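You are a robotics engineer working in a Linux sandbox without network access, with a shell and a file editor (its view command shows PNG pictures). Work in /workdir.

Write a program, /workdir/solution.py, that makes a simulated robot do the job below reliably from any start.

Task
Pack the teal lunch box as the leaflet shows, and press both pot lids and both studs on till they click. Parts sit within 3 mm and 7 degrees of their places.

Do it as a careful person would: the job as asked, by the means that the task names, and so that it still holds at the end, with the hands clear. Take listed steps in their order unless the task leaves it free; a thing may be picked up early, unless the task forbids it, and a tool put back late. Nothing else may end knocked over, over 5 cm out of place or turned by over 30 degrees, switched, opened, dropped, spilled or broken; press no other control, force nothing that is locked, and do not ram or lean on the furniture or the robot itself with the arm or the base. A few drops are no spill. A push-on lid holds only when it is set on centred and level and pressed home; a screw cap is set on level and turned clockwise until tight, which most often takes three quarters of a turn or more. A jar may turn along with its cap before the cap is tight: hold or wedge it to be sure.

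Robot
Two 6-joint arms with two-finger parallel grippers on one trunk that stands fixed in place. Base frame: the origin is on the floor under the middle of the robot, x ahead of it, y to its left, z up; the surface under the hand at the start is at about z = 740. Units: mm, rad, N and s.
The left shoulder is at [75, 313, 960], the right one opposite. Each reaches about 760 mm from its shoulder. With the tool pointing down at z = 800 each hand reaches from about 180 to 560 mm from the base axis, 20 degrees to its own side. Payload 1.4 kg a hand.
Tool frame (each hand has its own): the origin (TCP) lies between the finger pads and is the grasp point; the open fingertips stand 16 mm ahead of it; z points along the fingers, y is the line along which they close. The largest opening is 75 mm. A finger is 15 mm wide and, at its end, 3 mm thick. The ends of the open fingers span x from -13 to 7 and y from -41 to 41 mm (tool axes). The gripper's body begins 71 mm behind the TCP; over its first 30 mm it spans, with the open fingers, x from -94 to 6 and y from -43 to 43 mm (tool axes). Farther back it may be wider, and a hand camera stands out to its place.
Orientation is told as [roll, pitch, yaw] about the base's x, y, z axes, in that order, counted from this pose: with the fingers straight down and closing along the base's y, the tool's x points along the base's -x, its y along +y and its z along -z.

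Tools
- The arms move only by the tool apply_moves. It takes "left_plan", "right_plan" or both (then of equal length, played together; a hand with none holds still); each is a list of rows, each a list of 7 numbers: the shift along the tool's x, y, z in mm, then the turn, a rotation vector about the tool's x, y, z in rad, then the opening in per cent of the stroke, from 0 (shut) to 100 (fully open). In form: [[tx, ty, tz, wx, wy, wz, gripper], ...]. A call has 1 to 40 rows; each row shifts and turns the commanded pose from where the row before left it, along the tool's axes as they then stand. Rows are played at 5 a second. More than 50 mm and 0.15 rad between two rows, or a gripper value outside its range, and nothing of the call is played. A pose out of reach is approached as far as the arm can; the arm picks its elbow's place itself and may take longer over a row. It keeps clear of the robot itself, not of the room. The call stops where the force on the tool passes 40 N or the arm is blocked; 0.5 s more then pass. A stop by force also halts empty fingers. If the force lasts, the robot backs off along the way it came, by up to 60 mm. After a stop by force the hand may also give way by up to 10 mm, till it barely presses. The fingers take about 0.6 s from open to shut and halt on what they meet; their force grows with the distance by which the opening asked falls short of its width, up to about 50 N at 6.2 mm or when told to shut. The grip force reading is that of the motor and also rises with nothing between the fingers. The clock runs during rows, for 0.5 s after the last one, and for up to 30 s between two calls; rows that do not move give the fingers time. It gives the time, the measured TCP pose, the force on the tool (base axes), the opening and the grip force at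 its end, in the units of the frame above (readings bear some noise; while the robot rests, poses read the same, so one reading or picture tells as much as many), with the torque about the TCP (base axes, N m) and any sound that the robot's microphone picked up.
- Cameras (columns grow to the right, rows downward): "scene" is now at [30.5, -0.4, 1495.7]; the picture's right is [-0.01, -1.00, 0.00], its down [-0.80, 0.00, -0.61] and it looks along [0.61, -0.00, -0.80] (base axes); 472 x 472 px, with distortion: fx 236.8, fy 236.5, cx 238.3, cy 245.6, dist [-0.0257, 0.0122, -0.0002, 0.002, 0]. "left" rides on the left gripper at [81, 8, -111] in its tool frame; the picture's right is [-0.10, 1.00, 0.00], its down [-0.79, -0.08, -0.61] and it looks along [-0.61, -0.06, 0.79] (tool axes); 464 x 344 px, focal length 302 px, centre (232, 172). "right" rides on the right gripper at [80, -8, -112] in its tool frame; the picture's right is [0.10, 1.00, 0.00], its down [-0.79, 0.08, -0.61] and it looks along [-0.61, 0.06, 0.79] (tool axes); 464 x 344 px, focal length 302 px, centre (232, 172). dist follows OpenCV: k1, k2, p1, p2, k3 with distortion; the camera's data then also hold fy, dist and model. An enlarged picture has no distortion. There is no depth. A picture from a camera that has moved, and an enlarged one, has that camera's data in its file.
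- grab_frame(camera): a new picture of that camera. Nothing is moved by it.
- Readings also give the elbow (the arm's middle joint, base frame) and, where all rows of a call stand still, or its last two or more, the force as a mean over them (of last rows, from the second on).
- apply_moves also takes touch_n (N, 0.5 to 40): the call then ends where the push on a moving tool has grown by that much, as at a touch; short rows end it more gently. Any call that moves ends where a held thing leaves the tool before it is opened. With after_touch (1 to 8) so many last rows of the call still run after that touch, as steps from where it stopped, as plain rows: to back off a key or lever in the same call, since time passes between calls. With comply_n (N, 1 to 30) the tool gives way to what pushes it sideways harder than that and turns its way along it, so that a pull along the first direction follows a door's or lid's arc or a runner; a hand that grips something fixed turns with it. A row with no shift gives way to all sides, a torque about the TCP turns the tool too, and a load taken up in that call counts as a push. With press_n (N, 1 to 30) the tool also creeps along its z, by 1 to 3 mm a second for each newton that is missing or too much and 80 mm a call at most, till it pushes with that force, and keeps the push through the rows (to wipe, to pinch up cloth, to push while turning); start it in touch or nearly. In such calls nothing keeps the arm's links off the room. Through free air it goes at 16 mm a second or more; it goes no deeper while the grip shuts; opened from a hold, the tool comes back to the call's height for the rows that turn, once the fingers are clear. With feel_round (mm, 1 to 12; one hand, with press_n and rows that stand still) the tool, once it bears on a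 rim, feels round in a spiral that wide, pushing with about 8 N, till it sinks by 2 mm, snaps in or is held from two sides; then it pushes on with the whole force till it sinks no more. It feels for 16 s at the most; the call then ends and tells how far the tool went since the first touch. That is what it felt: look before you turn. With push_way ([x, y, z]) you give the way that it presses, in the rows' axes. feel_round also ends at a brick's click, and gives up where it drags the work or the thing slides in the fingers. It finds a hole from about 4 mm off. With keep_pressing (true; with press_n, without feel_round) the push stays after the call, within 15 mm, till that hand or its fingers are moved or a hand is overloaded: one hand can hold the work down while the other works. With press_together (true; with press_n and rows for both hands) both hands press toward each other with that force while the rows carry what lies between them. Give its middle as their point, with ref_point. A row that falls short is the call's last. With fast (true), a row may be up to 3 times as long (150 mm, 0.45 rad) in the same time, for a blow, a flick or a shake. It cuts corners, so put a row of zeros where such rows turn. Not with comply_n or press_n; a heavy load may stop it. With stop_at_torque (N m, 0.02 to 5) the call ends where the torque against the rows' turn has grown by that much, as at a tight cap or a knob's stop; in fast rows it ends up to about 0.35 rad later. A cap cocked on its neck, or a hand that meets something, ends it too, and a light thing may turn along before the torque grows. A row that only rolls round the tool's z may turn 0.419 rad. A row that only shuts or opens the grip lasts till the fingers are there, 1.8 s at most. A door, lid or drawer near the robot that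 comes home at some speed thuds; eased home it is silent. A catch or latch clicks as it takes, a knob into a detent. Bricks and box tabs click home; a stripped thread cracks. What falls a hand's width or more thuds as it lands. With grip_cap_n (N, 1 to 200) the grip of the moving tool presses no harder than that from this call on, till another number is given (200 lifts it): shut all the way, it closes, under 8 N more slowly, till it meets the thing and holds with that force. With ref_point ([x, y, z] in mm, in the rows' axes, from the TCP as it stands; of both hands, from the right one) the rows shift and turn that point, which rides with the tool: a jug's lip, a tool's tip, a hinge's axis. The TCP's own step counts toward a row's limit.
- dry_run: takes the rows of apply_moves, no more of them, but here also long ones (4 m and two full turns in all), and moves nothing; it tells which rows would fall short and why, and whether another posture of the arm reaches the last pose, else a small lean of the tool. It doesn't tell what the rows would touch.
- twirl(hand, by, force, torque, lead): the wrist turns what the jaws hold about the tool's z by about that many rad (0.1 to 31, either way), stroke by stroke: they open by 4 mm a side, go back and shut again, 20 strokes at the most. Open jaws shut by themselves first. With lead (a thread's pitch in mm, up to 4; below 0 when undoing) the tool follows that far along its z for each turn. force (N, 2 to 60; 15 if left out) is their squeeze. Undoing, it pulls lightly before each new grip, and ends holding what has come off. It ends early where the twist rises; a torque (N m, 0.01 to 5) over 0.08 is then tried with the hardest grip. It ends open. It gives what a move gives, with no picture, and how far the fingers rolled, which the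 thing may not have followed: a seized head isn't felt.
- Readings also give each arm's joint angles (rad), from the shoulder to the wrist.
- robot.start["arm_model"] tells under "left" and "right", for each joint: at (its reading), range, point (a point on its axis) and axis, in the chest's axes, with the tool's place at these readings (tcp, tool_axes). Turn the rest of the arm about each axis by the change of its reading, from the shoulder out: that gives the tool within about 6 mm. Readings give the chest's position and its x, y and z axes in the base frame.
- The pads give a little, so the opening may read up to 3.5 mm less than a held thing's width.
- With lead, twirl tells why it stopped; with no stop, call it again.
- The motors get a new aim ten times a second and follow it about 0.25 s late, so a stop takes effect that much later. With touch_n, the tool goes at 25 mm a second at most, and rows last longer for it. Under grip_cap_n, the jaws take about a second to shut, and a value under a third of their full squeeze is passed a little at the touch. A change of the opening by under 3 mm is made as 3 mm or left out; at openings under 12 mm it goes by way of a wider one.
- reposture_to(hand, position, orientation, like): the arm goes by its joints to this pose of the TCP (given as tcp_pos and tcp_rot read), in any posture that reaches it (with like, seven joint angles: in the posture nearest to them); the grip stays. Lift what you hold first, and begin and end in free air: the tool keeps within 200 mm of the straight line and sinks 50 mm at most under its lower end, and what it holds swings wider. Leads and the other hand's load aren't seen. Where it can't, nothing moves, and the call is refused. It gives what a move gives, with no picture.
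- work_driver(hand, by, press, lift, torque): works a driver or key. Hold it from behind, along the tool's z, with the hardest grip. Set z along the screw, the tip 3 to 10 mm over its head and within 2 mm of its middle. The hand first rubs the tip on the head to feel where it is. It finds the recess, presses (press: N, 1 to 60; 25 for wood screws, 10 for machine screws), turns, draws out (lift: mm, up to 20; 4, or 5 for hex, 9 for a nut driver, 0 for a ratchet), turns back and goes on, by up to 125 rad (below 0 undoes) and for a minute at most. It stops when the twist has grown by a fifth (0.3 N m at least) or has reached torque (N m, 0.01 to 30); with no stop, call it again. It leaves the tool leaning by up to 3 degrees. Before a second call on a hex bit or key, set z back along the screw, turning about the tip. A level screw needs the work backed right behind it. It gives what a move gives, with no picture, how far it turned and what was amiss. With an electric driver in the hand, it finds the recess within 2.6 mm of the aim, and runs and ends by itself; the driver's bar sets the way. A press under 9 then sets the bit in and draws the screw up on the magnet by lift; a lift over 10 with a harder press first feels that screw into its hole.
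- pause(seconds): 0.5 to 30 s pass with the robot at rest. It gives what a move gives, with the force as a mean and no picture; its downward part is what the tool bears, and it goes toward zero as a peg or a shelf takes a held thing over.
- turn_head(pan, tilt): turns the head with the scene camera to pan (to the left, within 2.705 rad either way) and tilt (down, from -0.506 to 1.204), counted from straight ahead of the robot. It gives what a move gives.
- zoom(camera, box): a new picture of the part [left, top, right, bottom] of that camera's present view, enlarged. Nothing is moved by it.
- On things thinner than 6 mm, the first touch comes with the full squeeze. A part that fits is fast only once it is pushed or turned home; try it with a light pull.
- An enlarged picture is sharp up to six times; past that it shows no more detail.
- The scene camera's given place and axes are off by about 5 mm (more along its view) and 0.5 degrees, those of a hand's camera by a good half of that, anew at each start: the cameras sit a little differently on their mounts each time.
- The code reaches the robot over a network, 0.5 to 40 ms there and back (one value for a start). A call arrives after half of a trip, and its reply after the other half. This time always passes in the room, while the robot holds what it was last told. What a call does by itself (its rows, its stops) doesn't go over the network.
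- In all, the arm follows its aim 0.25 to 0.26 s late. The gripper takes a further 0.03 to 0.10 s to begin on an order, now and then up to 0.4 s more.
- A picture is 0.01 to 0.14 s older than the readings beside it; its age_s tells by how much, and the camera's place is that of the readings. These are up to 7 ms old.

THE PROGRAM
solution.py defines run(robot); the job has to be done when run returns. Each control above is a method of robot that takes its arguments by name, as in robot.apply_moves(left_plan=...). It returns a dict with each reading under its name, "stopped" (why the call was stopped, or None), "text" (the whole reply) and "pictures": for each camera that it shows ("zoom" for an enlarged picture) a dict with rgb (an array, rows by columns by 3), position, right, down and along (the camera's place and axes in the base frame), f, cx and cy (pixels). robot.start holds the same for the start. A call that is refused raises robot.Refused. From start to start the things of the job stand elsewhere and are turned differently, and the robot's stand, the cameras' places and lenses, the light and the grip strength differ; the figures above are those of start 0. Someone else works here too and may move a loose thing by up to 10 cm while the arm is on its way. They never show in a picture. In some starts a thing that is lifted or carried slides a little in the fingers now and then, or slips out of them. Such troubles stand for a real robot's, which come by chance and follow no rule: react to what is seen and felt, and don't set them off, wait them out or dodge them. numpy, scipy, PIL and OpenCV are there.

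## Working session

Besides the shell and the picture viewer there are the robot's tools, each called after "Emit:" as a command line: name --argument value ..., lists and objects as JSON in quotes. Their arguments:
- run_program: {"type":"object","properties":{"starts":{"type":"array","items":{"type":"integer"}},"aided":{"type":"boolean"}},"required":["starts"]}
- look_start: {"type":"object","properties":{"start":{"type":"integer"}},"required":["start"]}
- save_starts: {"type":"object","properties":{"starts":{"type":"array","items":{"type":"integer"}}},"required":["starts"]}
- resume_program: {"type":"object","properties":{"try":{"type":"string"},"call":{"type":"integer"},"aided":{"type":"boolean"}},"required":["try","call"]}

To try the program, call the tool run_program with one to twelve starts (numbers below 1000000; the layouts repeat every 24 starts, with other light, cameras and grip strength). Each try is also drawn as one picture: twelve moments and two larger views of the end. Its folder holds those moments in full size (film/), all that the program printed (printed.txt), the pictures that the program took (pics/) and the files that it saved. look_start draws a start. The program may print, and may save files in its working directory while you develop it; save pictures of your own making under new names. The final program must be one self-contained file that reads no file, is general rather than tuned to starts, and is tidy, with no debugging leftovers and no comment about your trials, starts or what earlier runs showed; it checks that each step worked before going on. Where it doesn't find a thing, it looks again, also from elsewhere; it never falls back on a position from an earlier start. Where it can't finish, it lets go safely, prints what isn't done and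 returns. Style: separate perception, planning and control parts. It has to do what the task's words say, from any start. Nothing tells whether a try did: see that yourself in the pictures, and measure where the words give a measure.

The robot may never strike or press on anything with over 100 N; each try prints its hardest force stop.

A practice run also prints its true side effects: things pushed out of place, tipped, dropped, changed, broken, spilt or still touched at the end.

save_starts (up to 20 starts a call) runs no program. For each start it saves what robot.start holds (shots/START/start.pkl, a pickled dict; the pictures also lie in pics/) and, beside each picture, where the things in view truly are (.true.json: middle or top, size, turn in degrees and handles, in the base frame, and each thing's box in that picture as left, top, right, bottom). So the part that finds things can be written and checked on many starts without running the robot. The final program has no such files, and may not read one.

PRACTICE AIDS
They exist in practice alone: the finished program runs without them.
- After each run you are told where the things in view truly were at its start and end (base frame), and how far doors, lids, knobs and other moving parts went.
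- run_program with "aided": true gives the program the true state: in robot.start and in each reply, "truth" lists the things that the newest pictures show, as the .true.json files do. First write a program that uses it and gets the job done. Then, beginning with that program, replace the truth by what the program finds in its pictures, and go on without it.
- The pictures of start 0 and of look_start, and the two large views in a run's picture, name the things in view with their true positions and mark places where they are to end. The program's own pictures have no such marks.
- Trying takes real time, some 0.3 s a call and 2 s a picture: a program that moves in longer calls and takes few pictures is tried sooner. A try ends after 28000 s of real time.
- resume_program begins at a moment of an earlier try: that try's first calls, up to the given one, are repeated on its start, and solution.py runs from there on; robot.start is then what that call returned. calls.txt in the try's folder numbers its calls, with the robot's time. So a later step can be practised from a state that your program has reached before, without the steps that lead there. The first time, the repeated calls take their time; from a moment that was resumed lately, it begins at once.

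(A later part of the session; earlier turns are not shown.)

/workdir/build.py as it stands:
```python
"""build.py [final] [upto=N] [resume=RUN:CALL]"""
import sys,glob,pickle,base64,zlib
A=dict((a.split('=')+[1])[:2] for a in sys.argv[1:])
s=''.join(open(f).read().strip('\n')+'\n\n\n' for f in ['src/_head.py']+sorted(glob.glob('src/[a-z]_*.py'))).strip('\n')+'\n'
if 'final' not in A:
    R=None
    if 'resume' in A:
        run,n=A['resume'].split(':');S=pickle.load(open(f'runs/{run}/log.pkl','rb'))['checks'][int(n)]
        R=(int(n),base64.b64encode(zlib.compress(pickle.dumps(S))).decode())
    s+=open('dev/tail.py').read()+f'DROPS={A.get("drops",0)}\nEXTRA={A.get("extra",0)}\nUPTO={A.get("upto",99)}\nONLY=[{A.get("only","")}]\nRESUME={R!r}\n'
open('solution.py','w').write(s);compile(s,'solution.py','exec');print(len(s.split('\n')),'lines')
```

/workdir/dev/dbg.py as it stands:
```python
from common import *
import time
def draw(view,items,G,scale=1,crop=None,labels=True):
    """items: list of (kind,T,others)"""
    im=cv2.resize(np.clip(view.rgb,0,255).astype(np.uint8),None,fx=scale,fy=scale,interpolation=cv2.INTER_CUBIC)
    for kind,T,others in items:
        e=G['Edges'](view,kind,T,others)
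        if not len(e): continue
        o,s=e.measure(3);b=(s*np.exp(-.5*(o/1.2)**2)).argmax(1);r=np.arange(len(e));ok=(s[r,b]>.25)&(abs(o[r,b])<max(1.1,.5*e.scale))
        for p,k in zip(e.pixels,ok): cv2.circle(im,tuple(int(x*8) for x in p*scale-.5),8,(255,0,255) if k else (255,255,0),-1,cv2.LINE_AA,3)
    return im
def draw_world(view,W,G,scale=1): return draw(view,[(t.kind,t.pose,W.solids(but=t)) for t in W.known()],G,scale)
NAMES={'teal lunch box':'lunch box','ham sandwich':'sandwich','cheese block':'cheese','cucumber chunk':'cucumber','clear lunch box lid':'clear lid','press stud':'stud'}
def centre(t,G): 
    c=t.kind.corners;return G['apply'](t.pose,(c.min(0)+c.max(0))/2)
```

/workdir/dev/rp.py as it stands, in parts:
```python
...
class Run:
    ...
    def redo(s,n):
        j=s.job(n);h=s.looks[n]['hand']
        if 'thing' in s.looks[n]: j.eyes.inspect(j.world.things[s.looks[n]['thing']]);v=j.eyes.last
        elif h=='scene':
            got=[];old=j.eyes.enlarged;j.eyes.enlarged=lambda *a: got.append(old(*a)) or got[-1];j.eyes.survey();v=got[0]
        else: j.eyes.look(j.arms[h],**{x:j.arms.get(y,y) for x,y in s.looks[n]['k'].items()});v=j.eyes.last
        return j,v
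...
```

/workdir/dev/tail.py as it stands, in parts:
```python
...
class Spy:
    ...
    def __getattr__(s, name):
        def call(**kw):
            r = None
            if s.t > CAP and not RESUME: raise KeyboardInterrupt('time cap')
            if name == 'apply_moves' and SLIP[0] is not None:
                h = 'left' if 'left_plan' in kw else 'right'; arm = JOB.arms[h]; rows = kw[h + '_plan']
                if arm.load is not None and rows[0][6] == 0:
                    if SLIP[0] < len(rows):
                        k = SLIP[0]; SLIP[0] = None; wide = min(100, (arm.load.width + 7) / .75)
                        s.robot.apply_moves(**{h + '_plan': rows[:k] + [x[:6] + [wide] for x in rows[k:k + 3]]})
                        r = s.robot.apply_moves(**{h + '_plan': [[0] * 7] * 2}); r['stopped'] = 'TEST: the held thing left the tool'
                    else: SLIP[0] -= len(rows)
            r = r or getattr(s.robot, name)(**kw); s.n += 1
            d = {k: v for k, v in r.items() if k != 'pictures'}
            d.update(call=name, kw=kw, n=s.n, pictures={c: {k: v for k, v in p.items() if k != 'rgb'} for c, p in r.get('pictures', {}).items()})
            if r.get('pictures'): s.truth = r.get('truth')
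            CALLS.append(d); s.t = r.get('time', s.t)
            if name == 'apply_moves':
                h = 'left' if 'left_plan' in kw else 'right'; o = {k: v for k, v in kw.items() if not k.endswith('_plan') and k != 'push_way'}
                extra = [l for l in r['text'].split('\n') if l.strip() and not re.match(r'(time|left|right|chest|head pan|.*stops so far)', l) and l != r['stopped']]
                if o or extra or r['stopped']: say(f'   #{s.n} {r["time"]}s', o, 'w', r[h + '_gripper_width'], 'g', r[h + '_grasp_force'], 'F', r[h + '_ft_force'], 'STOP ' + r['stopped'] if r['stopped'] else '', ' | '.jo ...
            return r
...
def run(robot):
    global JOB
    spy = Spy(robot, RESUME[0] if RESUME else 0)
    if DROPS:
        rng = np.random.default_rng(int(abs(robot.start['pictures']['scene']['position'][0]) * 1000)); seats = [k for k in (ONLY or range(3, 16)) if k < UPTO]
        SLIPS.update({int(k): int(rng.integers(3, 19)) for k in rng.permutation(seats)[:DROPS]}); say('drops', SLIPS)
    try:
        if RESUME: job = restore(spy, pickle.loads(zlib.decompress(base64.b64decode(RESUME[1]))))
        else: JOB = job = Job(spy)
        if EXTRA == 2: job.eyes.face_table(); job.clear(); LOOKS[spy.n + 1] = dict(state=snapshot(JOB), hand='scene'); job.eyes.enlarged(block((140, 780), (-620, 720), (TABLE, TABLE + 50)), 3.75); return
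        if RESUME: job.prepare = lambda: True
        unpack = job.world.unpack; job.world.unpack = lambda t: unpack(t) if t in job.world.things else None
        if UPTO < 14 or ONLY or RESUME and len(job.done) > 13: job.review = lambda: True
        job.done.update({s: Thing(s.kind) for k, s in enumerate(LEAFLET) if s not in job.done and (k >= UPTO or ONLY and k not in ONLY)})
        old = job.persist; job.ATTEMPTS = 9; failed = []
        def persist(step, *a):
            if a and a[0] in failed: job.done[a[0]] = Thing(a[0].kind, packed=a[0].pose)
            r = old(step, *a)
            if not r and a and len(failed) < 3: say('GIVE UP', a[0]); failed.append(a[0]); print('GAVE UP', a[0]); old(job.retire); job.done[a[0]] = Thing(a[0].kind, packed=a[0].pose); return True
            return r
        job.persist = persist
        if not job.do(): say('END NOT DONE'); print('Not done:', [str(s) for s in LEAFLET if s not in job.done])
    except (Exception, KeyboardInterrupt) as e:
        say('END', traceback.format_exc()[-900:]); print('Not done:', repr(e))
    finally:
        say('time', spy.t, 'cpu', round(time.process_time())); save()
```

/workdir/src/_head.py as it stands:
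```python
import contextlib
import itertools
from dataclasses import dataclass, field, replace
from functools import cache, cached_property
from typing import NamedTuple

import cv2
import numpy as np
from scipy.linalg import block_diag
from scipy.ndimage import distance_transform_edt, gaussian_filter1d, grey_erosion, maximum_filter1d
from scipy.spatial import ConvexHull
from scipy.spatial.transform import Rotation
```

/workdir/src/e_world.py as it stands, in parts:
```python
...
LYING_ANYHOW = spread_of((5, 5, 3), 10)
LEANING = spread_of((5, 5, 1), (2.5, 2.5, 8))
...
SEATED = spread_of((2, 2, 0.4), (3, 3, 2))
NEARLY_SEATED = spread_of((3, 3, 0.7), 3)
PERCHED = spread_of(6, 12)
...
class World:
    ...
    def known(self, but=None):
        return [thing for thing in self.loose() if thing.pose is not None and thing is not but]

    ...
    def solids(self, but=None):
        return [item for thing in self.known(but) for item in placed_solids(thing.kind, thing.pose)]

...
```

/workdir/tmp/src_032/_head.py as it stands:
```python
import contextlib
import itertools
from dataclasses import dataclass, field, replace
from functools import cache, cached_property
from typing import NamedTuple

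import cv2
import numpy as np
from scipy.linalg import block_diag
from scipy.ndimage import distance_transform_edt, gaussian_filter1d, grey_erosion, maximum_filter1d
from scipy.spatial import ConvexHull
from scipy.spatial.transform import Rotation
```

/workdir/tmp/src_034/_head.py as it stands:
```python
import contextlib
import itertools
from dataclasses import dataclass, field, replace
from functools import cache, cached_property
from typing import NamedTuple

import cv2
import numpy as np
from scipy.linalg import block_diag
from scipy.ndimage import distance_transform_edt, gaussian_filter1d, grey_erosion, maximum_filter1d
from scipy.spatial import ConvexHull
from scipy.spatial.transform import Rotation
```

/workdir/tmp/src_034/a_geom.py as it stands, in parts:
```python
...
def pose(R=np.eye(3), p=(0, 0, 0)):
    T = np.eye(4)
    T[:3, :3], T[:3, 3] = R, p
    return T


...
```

```bash
cd /workdir; dev/sum.sh 035_start72 035_start77 035_start80 035_start81 | sed 's/{search[^}]*}//g; s/{SCOUT[^}]*}//g; s/TROUBLE //g; s/the left arm was stopped: //g; s/the right arm was stopped: //g; s/: the held thing left the tool//g' | cut -c1-3300
```

```text
#### 035_start72
  ## 0 divider @34: l w60 L15 X X ok(-1.0,0.1) ## 1 divider @71: l w60 L20 {the sandwich is not where it was} {RECOVERED div0 held} ## 1 divider @96: X X slid#114[1.2,0.1,-0.9,-0.1,4.2,0.1] ok(-0.7,0.6) ## 2 divider @124: l w60 L27 X ok(-0.9,0.4) ## 3 ice pack @156: l w15 L37 s16/0 ok(-0.6,0.3) ## 4 sandwich @197: l w52 L15 ## 4 sandwich @215: l w52 L15 ok(0.6,-0.6) ## 5 sandwich @236: {the sandwich cannot be taken where it lies} ## 5 sandwich @246: {the sandwich cannot be taken where it lies} ## 5 sandwich @256: {the sandwich cannot be taken where it lies} ## 5 sandwich @266: {the sandwich cannot be taken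 where it lies} ## 5 sandwich @276: {the sandwich cannot be taken where it lies} ## 5 sandwich @286: {the sandwich cannot be taken where it lies} ## 5 sandwich @296: {the sandwich cannot be taken where it lies} ## 5 sandwich @306: {the sandwich cannot be taken where it lies} ## 5 sandwich @316: {the sandwich cannot be taken where it lies} {GIVE UP sandwich} ## 6 cheese @316: l w48 L53 s-4/0   ## 6 cheese @320: l w48 L53  ## 6 cheese @322: l w48 L52 VIA  ## 6 cheese @324: l w48 L53 s-4/0  ok(1.6,-1.0) ## 7 cucumber @347: l w35 L15 {the sandwich is not where it was} {RECOVERED cuc held} ## 7 cucumber @374: ok(-0.2,0.3) ## 8 flapjack @394: l w48 L22  {the sandwich is not where it was} {RECOVERED fla held} ## 8 flapjack @417: ok(-0.6,-0.4) ## 9 red pot @430: l w52 L16 {the sandwich is not where it was} {RECOVERED redpot held} ## 9 red pot @453: ok(-0.8,0.5) ## 10 yellow pot @467: l w52 L29 ok(-0.9,-0.2) ## 11 red pot lid @491: r w58 L23 {the sandwich is not where it was} {TEST}  {RECOVERED redpotlid [ 528. -117.  787.] 1 ERR[-1.5 -0.2  1.5] tilt 1/0} ## 11 red pot lid @517: r w58 L23 snapF10 ok(0.1,-0.1) ## 12 yellow pot lid @545: l w58 L30 {the sandwich is not where it was} {RECOVERED yelpotlid held} ## 12 yellow pot lid @569: snapF15 ok(0.4,0.8) ## review: | fla [-0.6 -0.4] | cuc [-0.3  0.4] | san0 [ 0.5 -0.6] | san1 [253.5  79.7] | che [ 1.5 -1. ] ## 13 clear lid @588: r w69 L53 ok(0.6,-0.0) ## 14 stud @613: l w20 L45  {TEST}  {RECOVERED stu0 [ 406. -229.  750.] 0 ERR[-0.6  0.1  0.2] tilt 0/0} ## 14 stud @635: l w20 L52  snapF19 ok(-0.3,0.0) ## 15 stud @667: r w20 L7  snapF17 ok(-0.0,0.1) {time 771.2 cpu 156}
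#### 035_start77
  {lost: ['clelid', 'redpotlid'] 34.5s}  {lost: ['clelid', 'redpotlid'] 6.7s}              ## 0 divider @59: l w60 L30  ## 0 divider @62: l w60 L45 slid#74[3.4,-0.4,-6.5,1.1,12.9,1.6] ok(-0.5,0.5) ## 1 divider @90: r w60 L54   ## 1 divider @94: r w60 L54 {the fingers did not close on the divider}  {lost: ['redpotlid'] 6.7s} ## 1 divider @116: l w60 L35 VIA {the fingers did not close on the divider}  {lost: ['redpotlid'] 2.6s} ## 1 divider @136: l w60 L52 VIA {the fingers did not close on the divider}  {lost: ['redpotlid'] 2.3s} ## 1 divider @156: l w60 L33 VIA {the fingers did not close on the divider}  {lost: ['redpotlid'] 2.6s} ## 1 divider @177: l w49 L36 VIA {the fingers did not close on the divider}  {lost: ['redpotlid'] 4.7s} ## 1 divider @197: r w3 L57 ## 1 divider @199: l w60 L15 s-4/0 VIA {stopover None HANDOVER w60 cost10.1} {#225 331.2s {} w 72.0 g 0.1 F [1.7, -1.2, 0.9]  heard: thud} slid#228[-4.0,1.1,1.8,-2.0,-8.4,1.9] ## 1 divider @228: {stopover None HANDOVER w60 cost10.1} {GIVE UP divider}  ## 2 divider @252: l w49 L0 VIA {stopover None HANDOVER w60 cost10.1} ## 2 divider @279: X X ok(-0.2,-0.0) ## 3 ice pack @305: l w50 L52 s8/40 VIA {the fingers did not close on the ice pack} {the left arm does not reach there}  {lost: ['redpotlid'] 2.5s} ## 3 ice pack @330:  {lost: ['redpotlid'] 4.6s} ## 3 ice pack @349:  {lost: ['redpotlid'] 2.7s} ## 3 ice pack @367: l w50 L45 s4/-28 VIA {the fingers did not close on the ice pack} {the left arm does not reach there}  {lost: ['redpotlid'] 2.8s} ## 3 ice pack @393:  {lost: ['redpotlid'] 2.9s} ## 3 ice pack @411: l w50 L45 s4/-28 VIA slid#425[-5.9,0.5,9.1,-0.6,-0.2,2.4] {stopover [300.  78. 747.] HANDOVER w15 cost10.9} ## 3 ice pack @440: X X X X X X X insFAIL X X X X X X X insFAIL X X X ok(-1.5,0.6) ##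 4 sandwich @546: l w52 L9 ok(1.8,-0.2) ## 5 sandwich @570: l w52 L1 ok(-0.8,-0.9) ## 6 cheese @598: l w48 L15  {TEST}  {lost: ['redpotlid'] 2.7s} {RECOVERED che [453.   7. 766.] 1 ERR[0.  0.6 0.2] tilt 1/0} ## 7 cucumber @624: l w35 L34 VIA  ## 7 cucumber @626: l w35 L38 ok(-0.9,-0.6) ## 8 flapjack @657: l w48 L30  slid#668[1.0,-0.1,-8.7,0.2,1.6,-0.0] ok(0.1,0.4) ## 9 red pot @688: l w52 L21 slid#697[-0.3,-0.2,-5.8,-0.2,-2.2,0.0] ok(-1.0,-0.0) ## 10 yellow pot @711: l w52 L37 slid#722[-2.6,-0.3,-5.5,0.1,-2.2,-0.1] {the food board is not where it was}  {lost: ['redpotlid'] 2.1s} {RECOVERED yelpot held} ## 10 yellow pot @736: ok(-0.6,0.2) ## 11 red pot lid @751:  {lost: ['redpotlid'] 2.1s}           r w58 L14 {the fingers did not close on the red pot lid} ## 11 red pot lid @796: l w58 L20  ## 11 red pot lid @798: r w58 L3 ## 11 red pot lid @801: {the red pot lid cannot be taken where it lies} ## 11 red pot lid @812: {the red pot lid cannot be taken where it lies} ## 11 red pot lid @822: {the red pot lid cannot be taken where it lies} ## 11 red pot lid @832: {the red pot lid cannot be taken where it lies} ## 11 red pot lid @842: {the red pot lid cannot be taken where it lies} ## 11 red pot lid @852: {the red pot lid cannot be taken where it lies} {GIVE UP red pot lid} ## 12 yellow pot lid @852: r w58 L22 {TEST}  {RECOVERED yelpotlid [386. -65. 746.] 0 ERR[-0.2  0.8  0.3] tilt 0/0} ## 12 yellow pot lid @873: r w58 L23 snapF17 ok(-0.4,-0.1) ## review: | fla [0.1 0.4] | cuc [-0.9 -0.4] | san0 [-0.
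#### 035_start80
  {lost: ['san1'] 27.2s}  ## 0 divider @34: l w60 L5 ok(0.3,-0.0) ## 1 divider @62: l w60 L13 ok(-0.3,0.1) ## 2 divider @88: l w60 L19 ok(-0.7,0.6) ## 3 ice pack @114: l w15 L15 ok(-0.7,0.4) ## 4 sandwich @140: l w52 L0 {TEST}  {RECOVERED san0 [505. 141. 767.] 6 ERR[  5.2  -2.2 -11.5] tilt 6/42} ## 4 sandwich @162: l w52 L2  ## 4 sandwich @164: l w52 L8 VIA ## 4 sandwich @181: l w52 L0 ok(1.5,-0.2) ## 5 sandwich @201: l w52 L38 VIA slid#211[-2.9,0.0,6.3,1.1,-8.2,0.2] ## 5 sandwich @220: l w52 L45 ok(-0.2,0.6) ## 6 cheese @251: l w48 L0  ok(0.2,1.6) ## 7 cucumber @279: l w35 L37 {TEST}  {RECOVERED cuc [614. 202. 762.] 0 ERR[ 0.4 -0.9  0.2] tilt 0/0} ## 7 cucumber @300: l w35 L30 ok(0.4,0.6) ## 8 flapjack @322: l w48 L23  ok(-0.5,0.7) ## 9 red pot @350: l w52 L1 {TEST}  {RECOVERED redpot [383. 197. 761.] 0 ERR[ 0.3 -0.3  0.2] tilt 0/0} ## 9 red pot @371: l w52 L0 ok(-0.4,-0.3) ## 10 yellow pot @396: l w52 L22 ok(-0.7,-0.4) ## 11 red pot lid @423: r w58 L0 snapF15 ok(1.0,0.0) ## 12 yellow pot lid @449: r w58 L23  ## 12 yellow pot lid @451: r w58 L22 ## 12 yellow pot lid @453: r w58 L15 snapF11 ok(0.4,0.2) ## review: | fla [-0.5  0.5] | cuc [0.3 0.6] | san0 [ 1.4 -0.3] | san1 [-0.2  0.6] | che [0.1 1.5] ## 13 clear lid @482: r w69 L30 slid#495[1.6,-0.0,4.1,0.4,0.4,0.2] ok(0.7,-0.5) ## 14 stud @509: l w20 L15  snapF18 ok(-0.3,0.0) ## 15 stud @539: r w20 L45  ## 15 stud @541: r w20 L0 VIA  ## 15 stud @543: r w20 L0  X X X X X X X insFAIL X X X X X X X insFAIL X X X X X X X insFAIL ## 15 stud @660: r w20 L22  ## 15 stud @662: l w20 L7 VIA  ## 15 stud @665: r w20 L22  ## 15 stud @668: l w20 L7 VIA  ## 15 stud @671: r w20 L22  ## 15 stud @674: l w20 L8 VIA  {GIVE UP stud} {time 1019.9 cpu 232}
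#### 035_start81
  ## 0 divider @34: l w60 L20 ok(-0.4,0.6) ## 1 divider @64: l w60 L34 ok(-0.4,0.1) ## 2 divider @91: l w60 L28 ok(0.3,-0.0) ## 3 ice pack @117: l w50 L23 VIA {stopover [310.  30. 747.] HANDOVER w15 cost10.9} {TEST}  {RECOVERED icepac [491. 227. 757.] 0 ERR[1.2 0.2 0.6] tilt 0/90} ## 3 ice pack @138: l w50 L15 VIA {stopover [310.  31. 747.] HANDOVER w15 cost11.1} ## 3 ice pack @162: ok(-0.7,-0.2) ## 4 sandwich @179: l w52 L22 ok(-1.3,-0.0) ## 5 sandwich @208: l w52 L14 {TEST}  {RECOVERED san0 [404. 241. 763.] 0 ERR[0.9 1.4 0.1] tilt 0/0} ## 5 sandwich @229: l w52 L8 ok(-0.8,-0.0) ## 6 cheese @250: l w48 L23  {TEST}  {RECOVERED che [507. 254. 772.] 0 ERR[1.4 0.1 0.1] tilt 0/0} ## 6 cheese @271: l w48 L23  ok(0.2,1.4) ## 7 cucumber @298: l w35 L30 OFF(-0.5,2.0) ## 7 cucumber @325: r w35 L15 ok(-0.2,-0.8) ## 8 flapjack @346: l w48 L38  ok(0.0,-1.1) ## 9 red pot @370: l w52 L30 ok(-0.5,0.6) ## 10 yellow pot @394: l w52 L37 ok(-0.2,-0.6) ## 11 red pot lid @421: r w58 L0 snapF11 ok(0.0,-0.2) ## 12 yellow pot lid @448: r w58 L7 snapF10 ok(-0.0,-0.0) ## review: | fla [ 0.  -1.1] | cuc [-0.3 -0.7] | san0 [-0.9 -0. ] | san1 [-1.3  0. ] | che [0.  1.4] ## 13 clear lid @476: r w69 L23 ok(-0.2,-0.5) ## 14 stud @501: l w20 L0  snapF14 ok(-0.0,0.3) ## 15 stud @528: r w20 L30  snapF14 ok(0.3,0.1) {time 707.5 cpu 87}
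```

```bash
cd /workdir/dev; export OMP_NUM_THREADS=1; grep -n "survey#" ../runs/035_start72/trace.txt | head -4 | cut -c1-330; head -12 ../runs/035_start77/trace.txt | cut -c1-330; python3 - <<'EOF' 2>&1 | tail -3 | cut -c1-200
from rp import *
ims=[]
for name in ('035_start72','035_start77'):
    R=Run(name);n=min(k for k in R.looks if R.looks[k]['hand']=='scene');j,v=R.redo(n)
    ims.append(draw(v,[(t.kind,t.pose,j.world.solids(but=t)) for t in j.world.known()],globals(),1)[:,:,::-1])
w=min(i.shape[1] for i in ims);cv2.imwrite('../tmp/a.png',np.vstack([i[:,:w] for i in ims]))
EOF
```

```text
2:  survey#5
13:  survey#27 cam0.4/0.0 lunbox:81d4 fooboa:78 lidboa:75d3 clelid:88 icepac:88 div0:70 div1:91 div2:65 redpot:81 yelpot:88 redpotlid:93 yelpotlid:93 fla:76 cuc:81 san0:82d2 san1:89d37 che:74 stu0:89 stu1:83
38:  survey#89 cam0.0/0.0 lunbox:81 fooboa:80d3 lidboa:75 clelid:89 icepac:86 div1:90d3 redpot:83 yelpot:86 redpotlid:93 yelpotlid:93 fla:77 cuc:81 san0:83 san1:94d4 che:73 stu0:89 stu1:88
66:  survey#157 cam0.0/0.0 lunbox:81 fooboa:82d2 lidboa:75 clelid:89 icepac:87 redpot:79 yelpot:85 redpotlid:93 yelpotlid:93 fla:77 cuc:80 san0:84 san1:95d2 che:71 stu0:87 stu1:85
drops {15: 4, 6: 16, 12: 6}
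  survey#5
   search [('lunbox', array([498.,  12., 744.]))]
   search [('fooboa', array([ 523., -308.,  747.]))]
   search [('lidboa', array([ 555., -312.,  725.]))] cam6.3/0.2 lunbox:84d3 fooboa:49n224d4 lidboa:77d16
   lost: ['clelid', 'redpotlid'] 34.5s
  look#14 r cam9.2/2.6 lunbox:86 fooboa:63 lidboa:76
  look#16 r cam2.5/0.6 lunbox:84 fla:73
  look#18 r cam1.5/0.4 lunbox:86 yelpotlid:91
  look#21 l cam9.0/3.5 lunbox:83 yelpotlid:94
  look#23 l cam1.9/0.2 lunbox:90
  look#25 l cam0.9/0.3 lunbox:88 fooboa:21n44 lidboa:60
```

View /workdir/tmp/a.png

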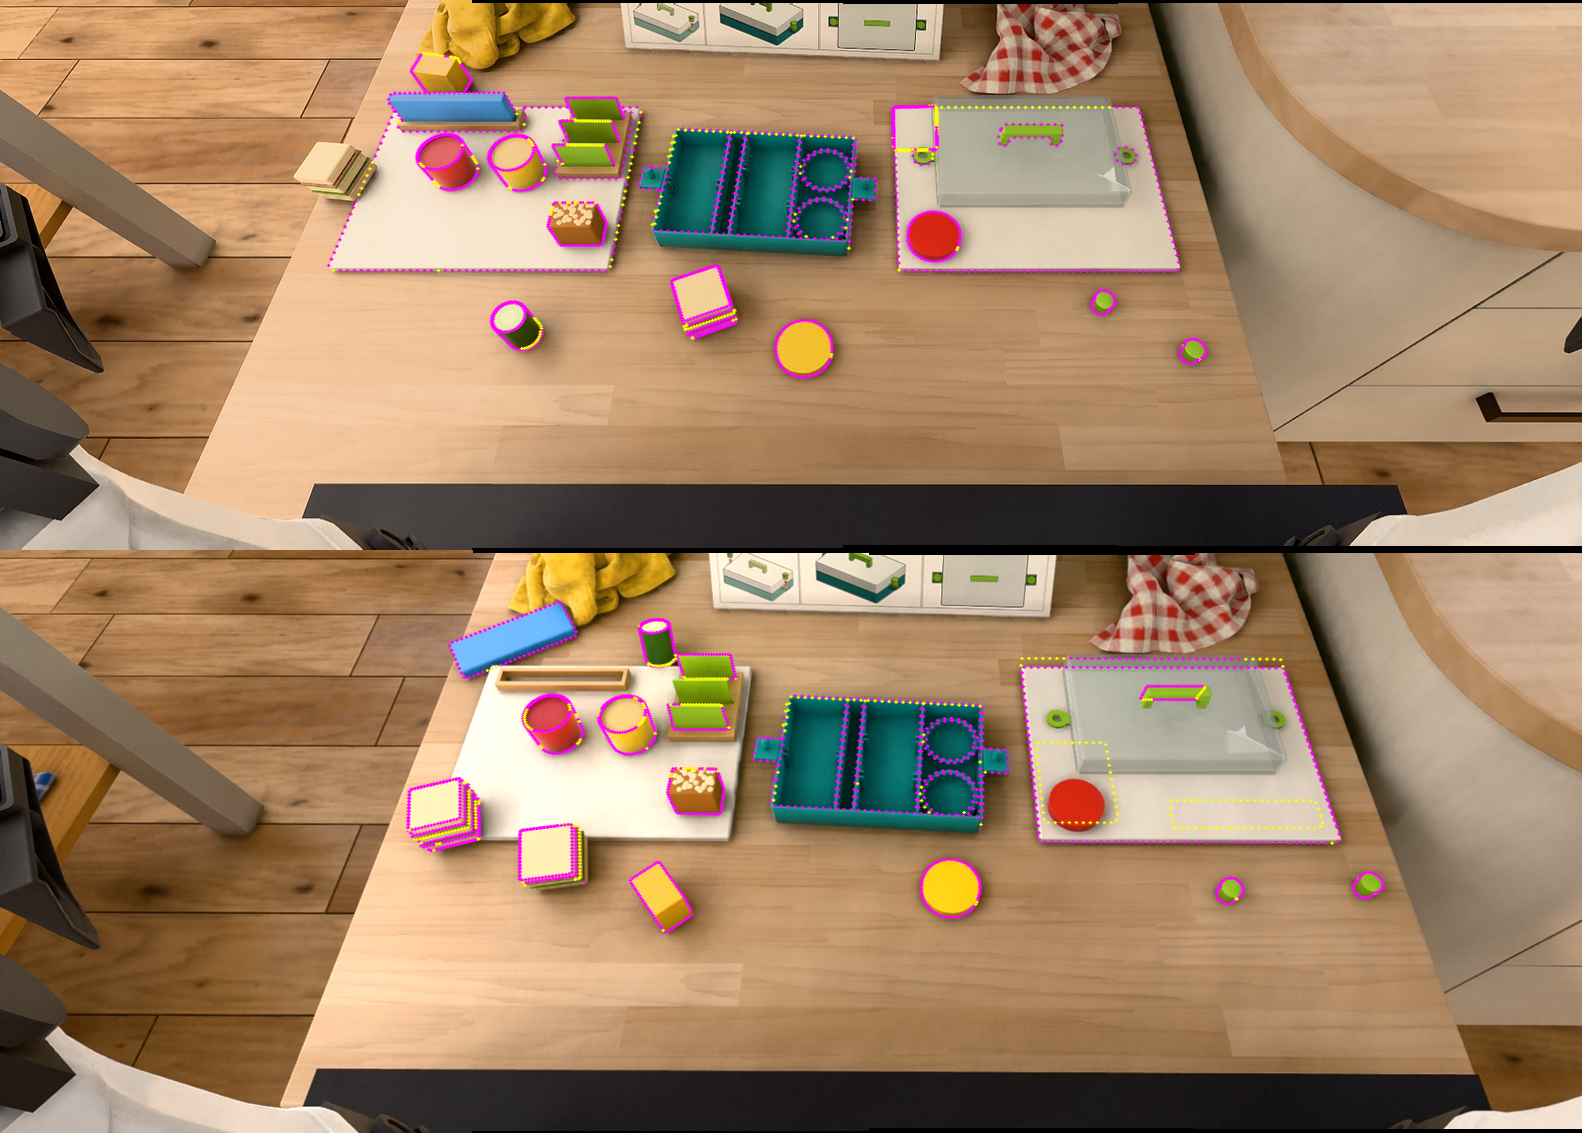

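```bash
cd /workdir/dev; export OMP_NUM_THREADS=1; cat > sv4.py <<'EOF'
"""sv4.py RUN[:n] KINDNAME [qmin]: list the fits tried for a kind in a survey (absolute places)"""
from rp import *
import rp
name,_,n=sys.argv[1].partition(':');R=Run(name);n=int(n) if n else min(k for k in R.looks if R.looks[k]['hand']=='scene')
G=vars(rp);K=G[sys.argv[2]];bf=rp.best_fit;L=[]
def bf2(view,kind,T,spread,others,tries):
    f=bf(view,kind,T,spread,others,tries)
    if kind.name==K.name: L.append((tries,[k for k in 'LYING_LEVEL LEANING LYING_ANYHOW PERCHED SEATED NEARLY_SEATED'.split() if abs(G[k][2,2]-spread[2,2])<1e-6 and abs(G[k][3,3]-spread[3,3])<1e-9],T,f))
    return f
rp.best_fit=bf2;j,v=R.redo(n);seen=set()
for tries,nm,T,f in L:
    key=(tries,*(f.pose[:3,3]/4).round(),round(f.quality*20))
    if f.quality>float(sys.argv[3] if len(sys.argv)>3 else .4) and key not in seen: seen.add(key);print(tries,*nm,T[:3,3].round(),'->',f.pose[:3,3].round(),'up',f.pose[2,:3].round(1),'yaw %.0f'%np.degrees(np.arctan2(f.pose[1,0],f.pose[0,0])),'q %.2f n %d'%(f.quality,f.count))
print([None if t.pose is None else t.pose[:3,3].round() for t in j.world.things if t.kind.name==K.name])
EOF
python3 sv4.py 035_start72 SANDWICH 0.5 2>&1 | tail -24 | cut -c1-150 > ../tmp/o1.txt & python3 sv4.py 035_start77 FOOD_BOARD 0.1 2>&1 | tail -20 | cut -c1-150; wait; cat ../tmp/o1.txt; sed -n '/^def make_board/,/^@dataclass/p' ../src/c_parts.py | head -50
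```

```text
0 [ 531. -312.  740.] -> [ 523. -308.  747.] up [-0.  0.  1.] yaw 90 q 0.57 n 224
0 [533. 326. 740.] -> [532. 326. 737.] up [-0. -0.  1.] yaw -90 q 0.57 n 193
0 [530. 325. 740.] -> [532. 326. 737.] up [-0. -0.  1.] yaw -90 q 0.56 n 193
4 [ 531. -312.  740.] -> [ 523. -308.  747.] up [-0.  0.  1.] yaw 90 q 0.57 n 225
4 [533. 326. 740.] -> [532. 326. 737.] up [-0. -0.  1.] yaw -90 q 0.56 n 193
5 [ 523. -308.  740.] -> [ 525. -306.  742.] up [-0. -0.  1.] yaw 90 q 0.49 n 224
[array([ 526., -307.,  740.])]
0 LYING_LEVEL [371. 162. 763.] -> [370. 161. 763.] up [0. 0. 1.] yaw 22 q 0.83 n 213
0 LYING_LEVEL [377. 165. 763.] -> [370. 161. 763.] up [ 0. -0.  1.] yaw 111 q 0.82 n 221
4 LYING_ANYHOW [538. 614. 763.] -> [534. 607. 768.] up [-0.2 -0.   1. ] yaw 77 q 0.68 n 214
4 LYING_LEVEL [537. 612. 763.] -> [537. 610. 763.] up [ 0. -0.  1.] yaw 83 q 0.51 n 226
4 LYING_ANYHOW [586. -69. 773.] -> [580. -69. 780.] up [ 0.3 -0.1  0.9] yaw -1 q 0.66 n 151
4 LYING_ANYHOW [505. -66. 773.] -> [489. -69. 784.] up [-0.1 -0.2  1. ] yaw 90 q 0.60 n 161
4 LYING_LEVEL [541. 616. 763.] -> [538. 611. 763.] up [ 0. -0.  1.] yaw -6 q 0.53 n 241
4 LYING_LEVEL [541. 616. 763.] -> [538. 611. 763.] up [ 0. -0.  1.] yaw -6 q 0.50 n 241
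4 PERCHED [537. 612. 763.] -> [534. 607. 768.] up [-0.2 -0.   1. ] yaw 77 q 0.70 n 219
4 PERCHED [578. -68. 784.] -> [575. -69. 786.] up [ 0.3 -0.1  1. ] yaw -0 q 0.70 n 148
4 PERCHED [580. -69. 780.] -> [589. -69. 778.] up [-0.1  0.6 -0.8] yaw 88 q 0.74 n 175
4 PERCHED [533. 608. 776.] -> [530. 603. 776.] up [-0.1  0.5 -0.8] yaw 163 q 0.54 n 200
[array([370., 161., 763.]), array([589., -69., 778.])]
def make_board(name, sides):
    kind = Kind(name, (308.6, 228, BOARD), "white", sides=sides, two_way=False, topples=False)
    return kind.piece(block(both(308.6), both(228), (0, BOARD), 1.0), "white")


def make_food_board():
    """The board with the dividers' rack and the ice pack's stand."""
    kind = make_board("food board", sides=1)
    kind.piece(block((75.5, 149.2), (3.8, 96.2), (BOARD, 22.8)), "wood")
    kind.piece(block((-134.4, 15.2), (74.8, 102), (BOARD, 20.5)), "wood")
    kind.seats = [(DIVIDER, shift(112, y, 35)) for y in (15, 50, 85)] + [(ICE_PACK, shift(-60, 88.5, 35))]
    return kind


GENTLE = 3.5  # N, a squeeze that leaves no dent in soft food
FLOOR, COLLAR, PARTITION, RIM, PEG = 4.0, 15.6, 32.4, 34.0, 49.7  # heights in the box
BOARD, PEG_X, POT_X, POT_Y, LID_DROP, EYELET = 10.0, 122.1, 74.7, 35.0, 50.4, 3.8

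DIVIDER = brick("divider", (60, 2.8, 49.4), "lime", 0.8)
ICE_PACK = brick("ice pack", (137.5, 14.8, 50), "blue", 3.0, squeeze=40.0)
CHEESE = replace(brick("cheese", (48, 32, 44), "yellow bread", 2.0, squeeze=GENTLE), colours="yellow butter")
SANDWICH, CUCUMBER, FLAPJACK = make_sandwich(), make_cucumber(), make_flapjack()
RED_POT, YELLOW_POT = make_pot("red", "jam"), make_pot("yellow", "bread")
RED_LID, YELLOW_LID = make_pot_lid("red"), make_pot_lid("yellow")
STUD, CLEAR_LID, BOX = make_stud(), make_lid(), make_box()
FOOD_BOARD, LID_BOARD = make_food_board(), make_board("lid board", sides=2)


@dataclass(eq=False)
```

```bash
cd /workdir
awk '/== 15 stud @539/{f=1} f{print; n++} n>13{exit}' runs/035_start80/trace.txt | cut -c1-200; awk '/== 15 stud @660/{f=1} f{print; n++} n>12{exit}' runs/035_start80/trace.txt | cut -c1-200; sed -n '/^def make_stud/,/^def make_lid/p' src/c_parts.py; cd dev; export OMP_NUM_THREADS=1; python3 rp.py 035_start80 541 543 545 552 662 665 c=3 2>&1 | tail -2 | cut -c1-200
```

```text
== 15 stud @539 t=731.9
  take stu1 right at [ 335. -334.  751.] w20 lean45 skew0/0 cost2.3 
  look#541 r cam2.7/0.6 lidboa:68d2 stu1:55
   search [('stu1', array([ 335., -334.,  750.]))]
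  RECONSIDERED stu1 [ 0.  0. -1.]  ERR[-1.2 -1.2  0.2] tilt 0/180
== 15 stud @541 t=736.6
  take stu1 right at [ 335. -334.  750.] w20 lean0 skew0/0 cost13.8 VIA
  look#543 r cam1.5/0.3 lidboa:89d3 stu1:84d2
   search [('stu1', array([ 336., -333.,  750.]))]
  RECONSIDERED stu1 [-0.  0.  1.]  ERR[ 0.2 -0.6  0.3] tilt 0/180
== 15 stud @543 t=750.4
  take stu1 right at [ 336. -333.  750.] w20 lean0 skew0/0 cost0.8 
  look#545 r cam0.3/0.1 lidboa:89 stu1:75
   search [('stu1', array([ 337., -333.,  750.]))]
== 15 stud @660 t=897.8
  take stu1 right at [321.  -6. 750.] w20 lean22 skew0/0 cost1.4 
  look#662 r cam1.4/0.3 lunbox:52 lidboa:85 stu1:58
   search [('stu1', array([320.,  -6., 750.]))]
  RECONSIDERED stu1 [-0.  0. -1.]  ERR[-0.9  1.   0.2] tilt 0/180
== 15 stud @662 t=903.5
  take stu1 left at [320.  -6. 750.] w20 lean7 skew0/0 cost12.4 VIA
  look#665 l cam0.6/0.2 lidboa:83d2 stu1:78
   search [('stu1', array([322.,  -5., 750.]))]
  RECONSIDERED stu1 [0. 0. 1.]  ERR[0.4 2.  0.3] tilt 0/180
== 15 stud @665 t=932.0
  take stu1 right at [322.  -5. 750.] w20 lean22 skew0/0 cost1.4 
  look#668 r cam0.3/0.4 lunbox:52d2 stu1:65 lidboa:66d4
def make_stud():
    kind = Kind("stud", (20, 20, 20), "lime", sides=ROUND, two_way=False, squeeze=40.0)
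    kind.piece(np.vstack([ring(r, z, 24) for r, z in ((10.5, 3), (10.5, 7.6), (7.5, 9.1), (3, 10))]), "lime green")
    kind.piece(cylinder(9.3, (-10, 3), count=24), "lime green")
    return kind.outline(ring(4.5, -10.05, 24), "lime", "dark")


def make_lid():
```

View /workdir/tmp/a.png

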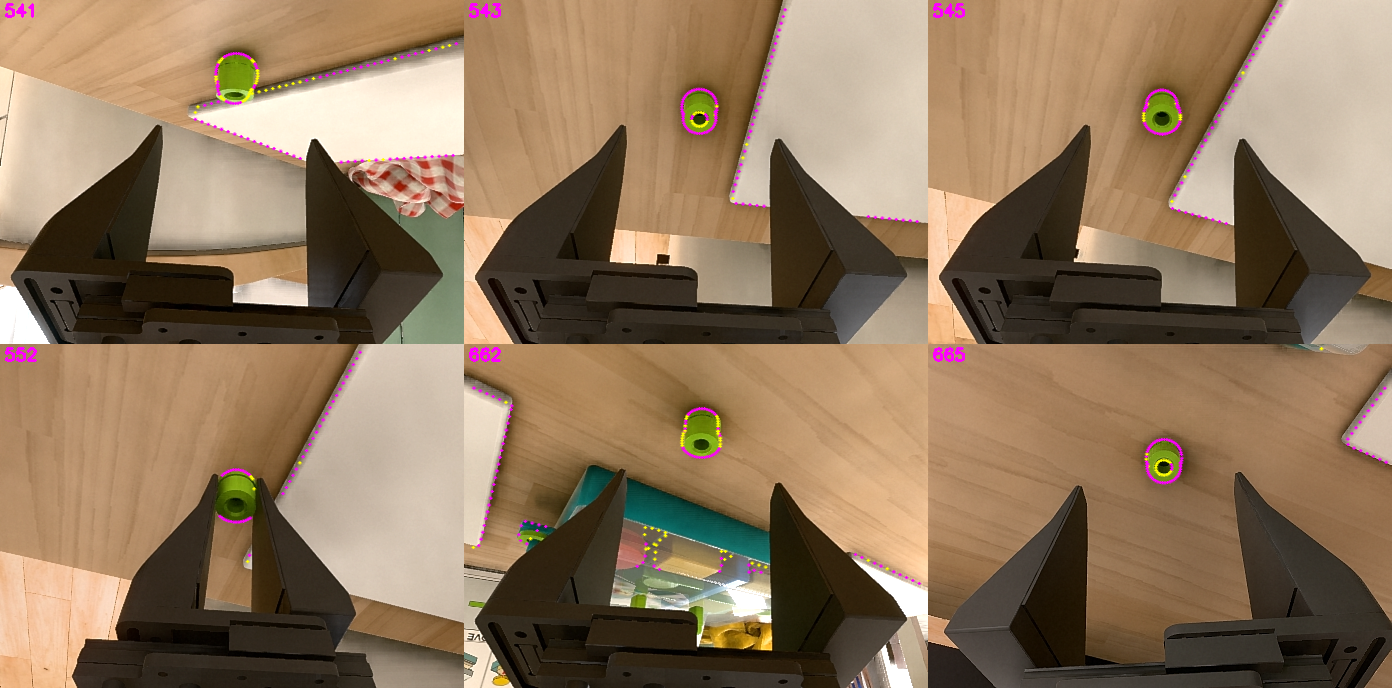

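```bash
cd /workdir; sed -i 's/(TABLE, TABLE + 50)), 3.75); return$/(TABLE, TABLE + 50)), 3.75); robot.turn_head(pan=2.6, tilt=-0.4); robot.grab_frame(camera="scene"); return/' dev/tail.py; grep -c "pan=2.6" dev/tail.py; python3 build.py extra=2
```

```text
1
2770 lines
```

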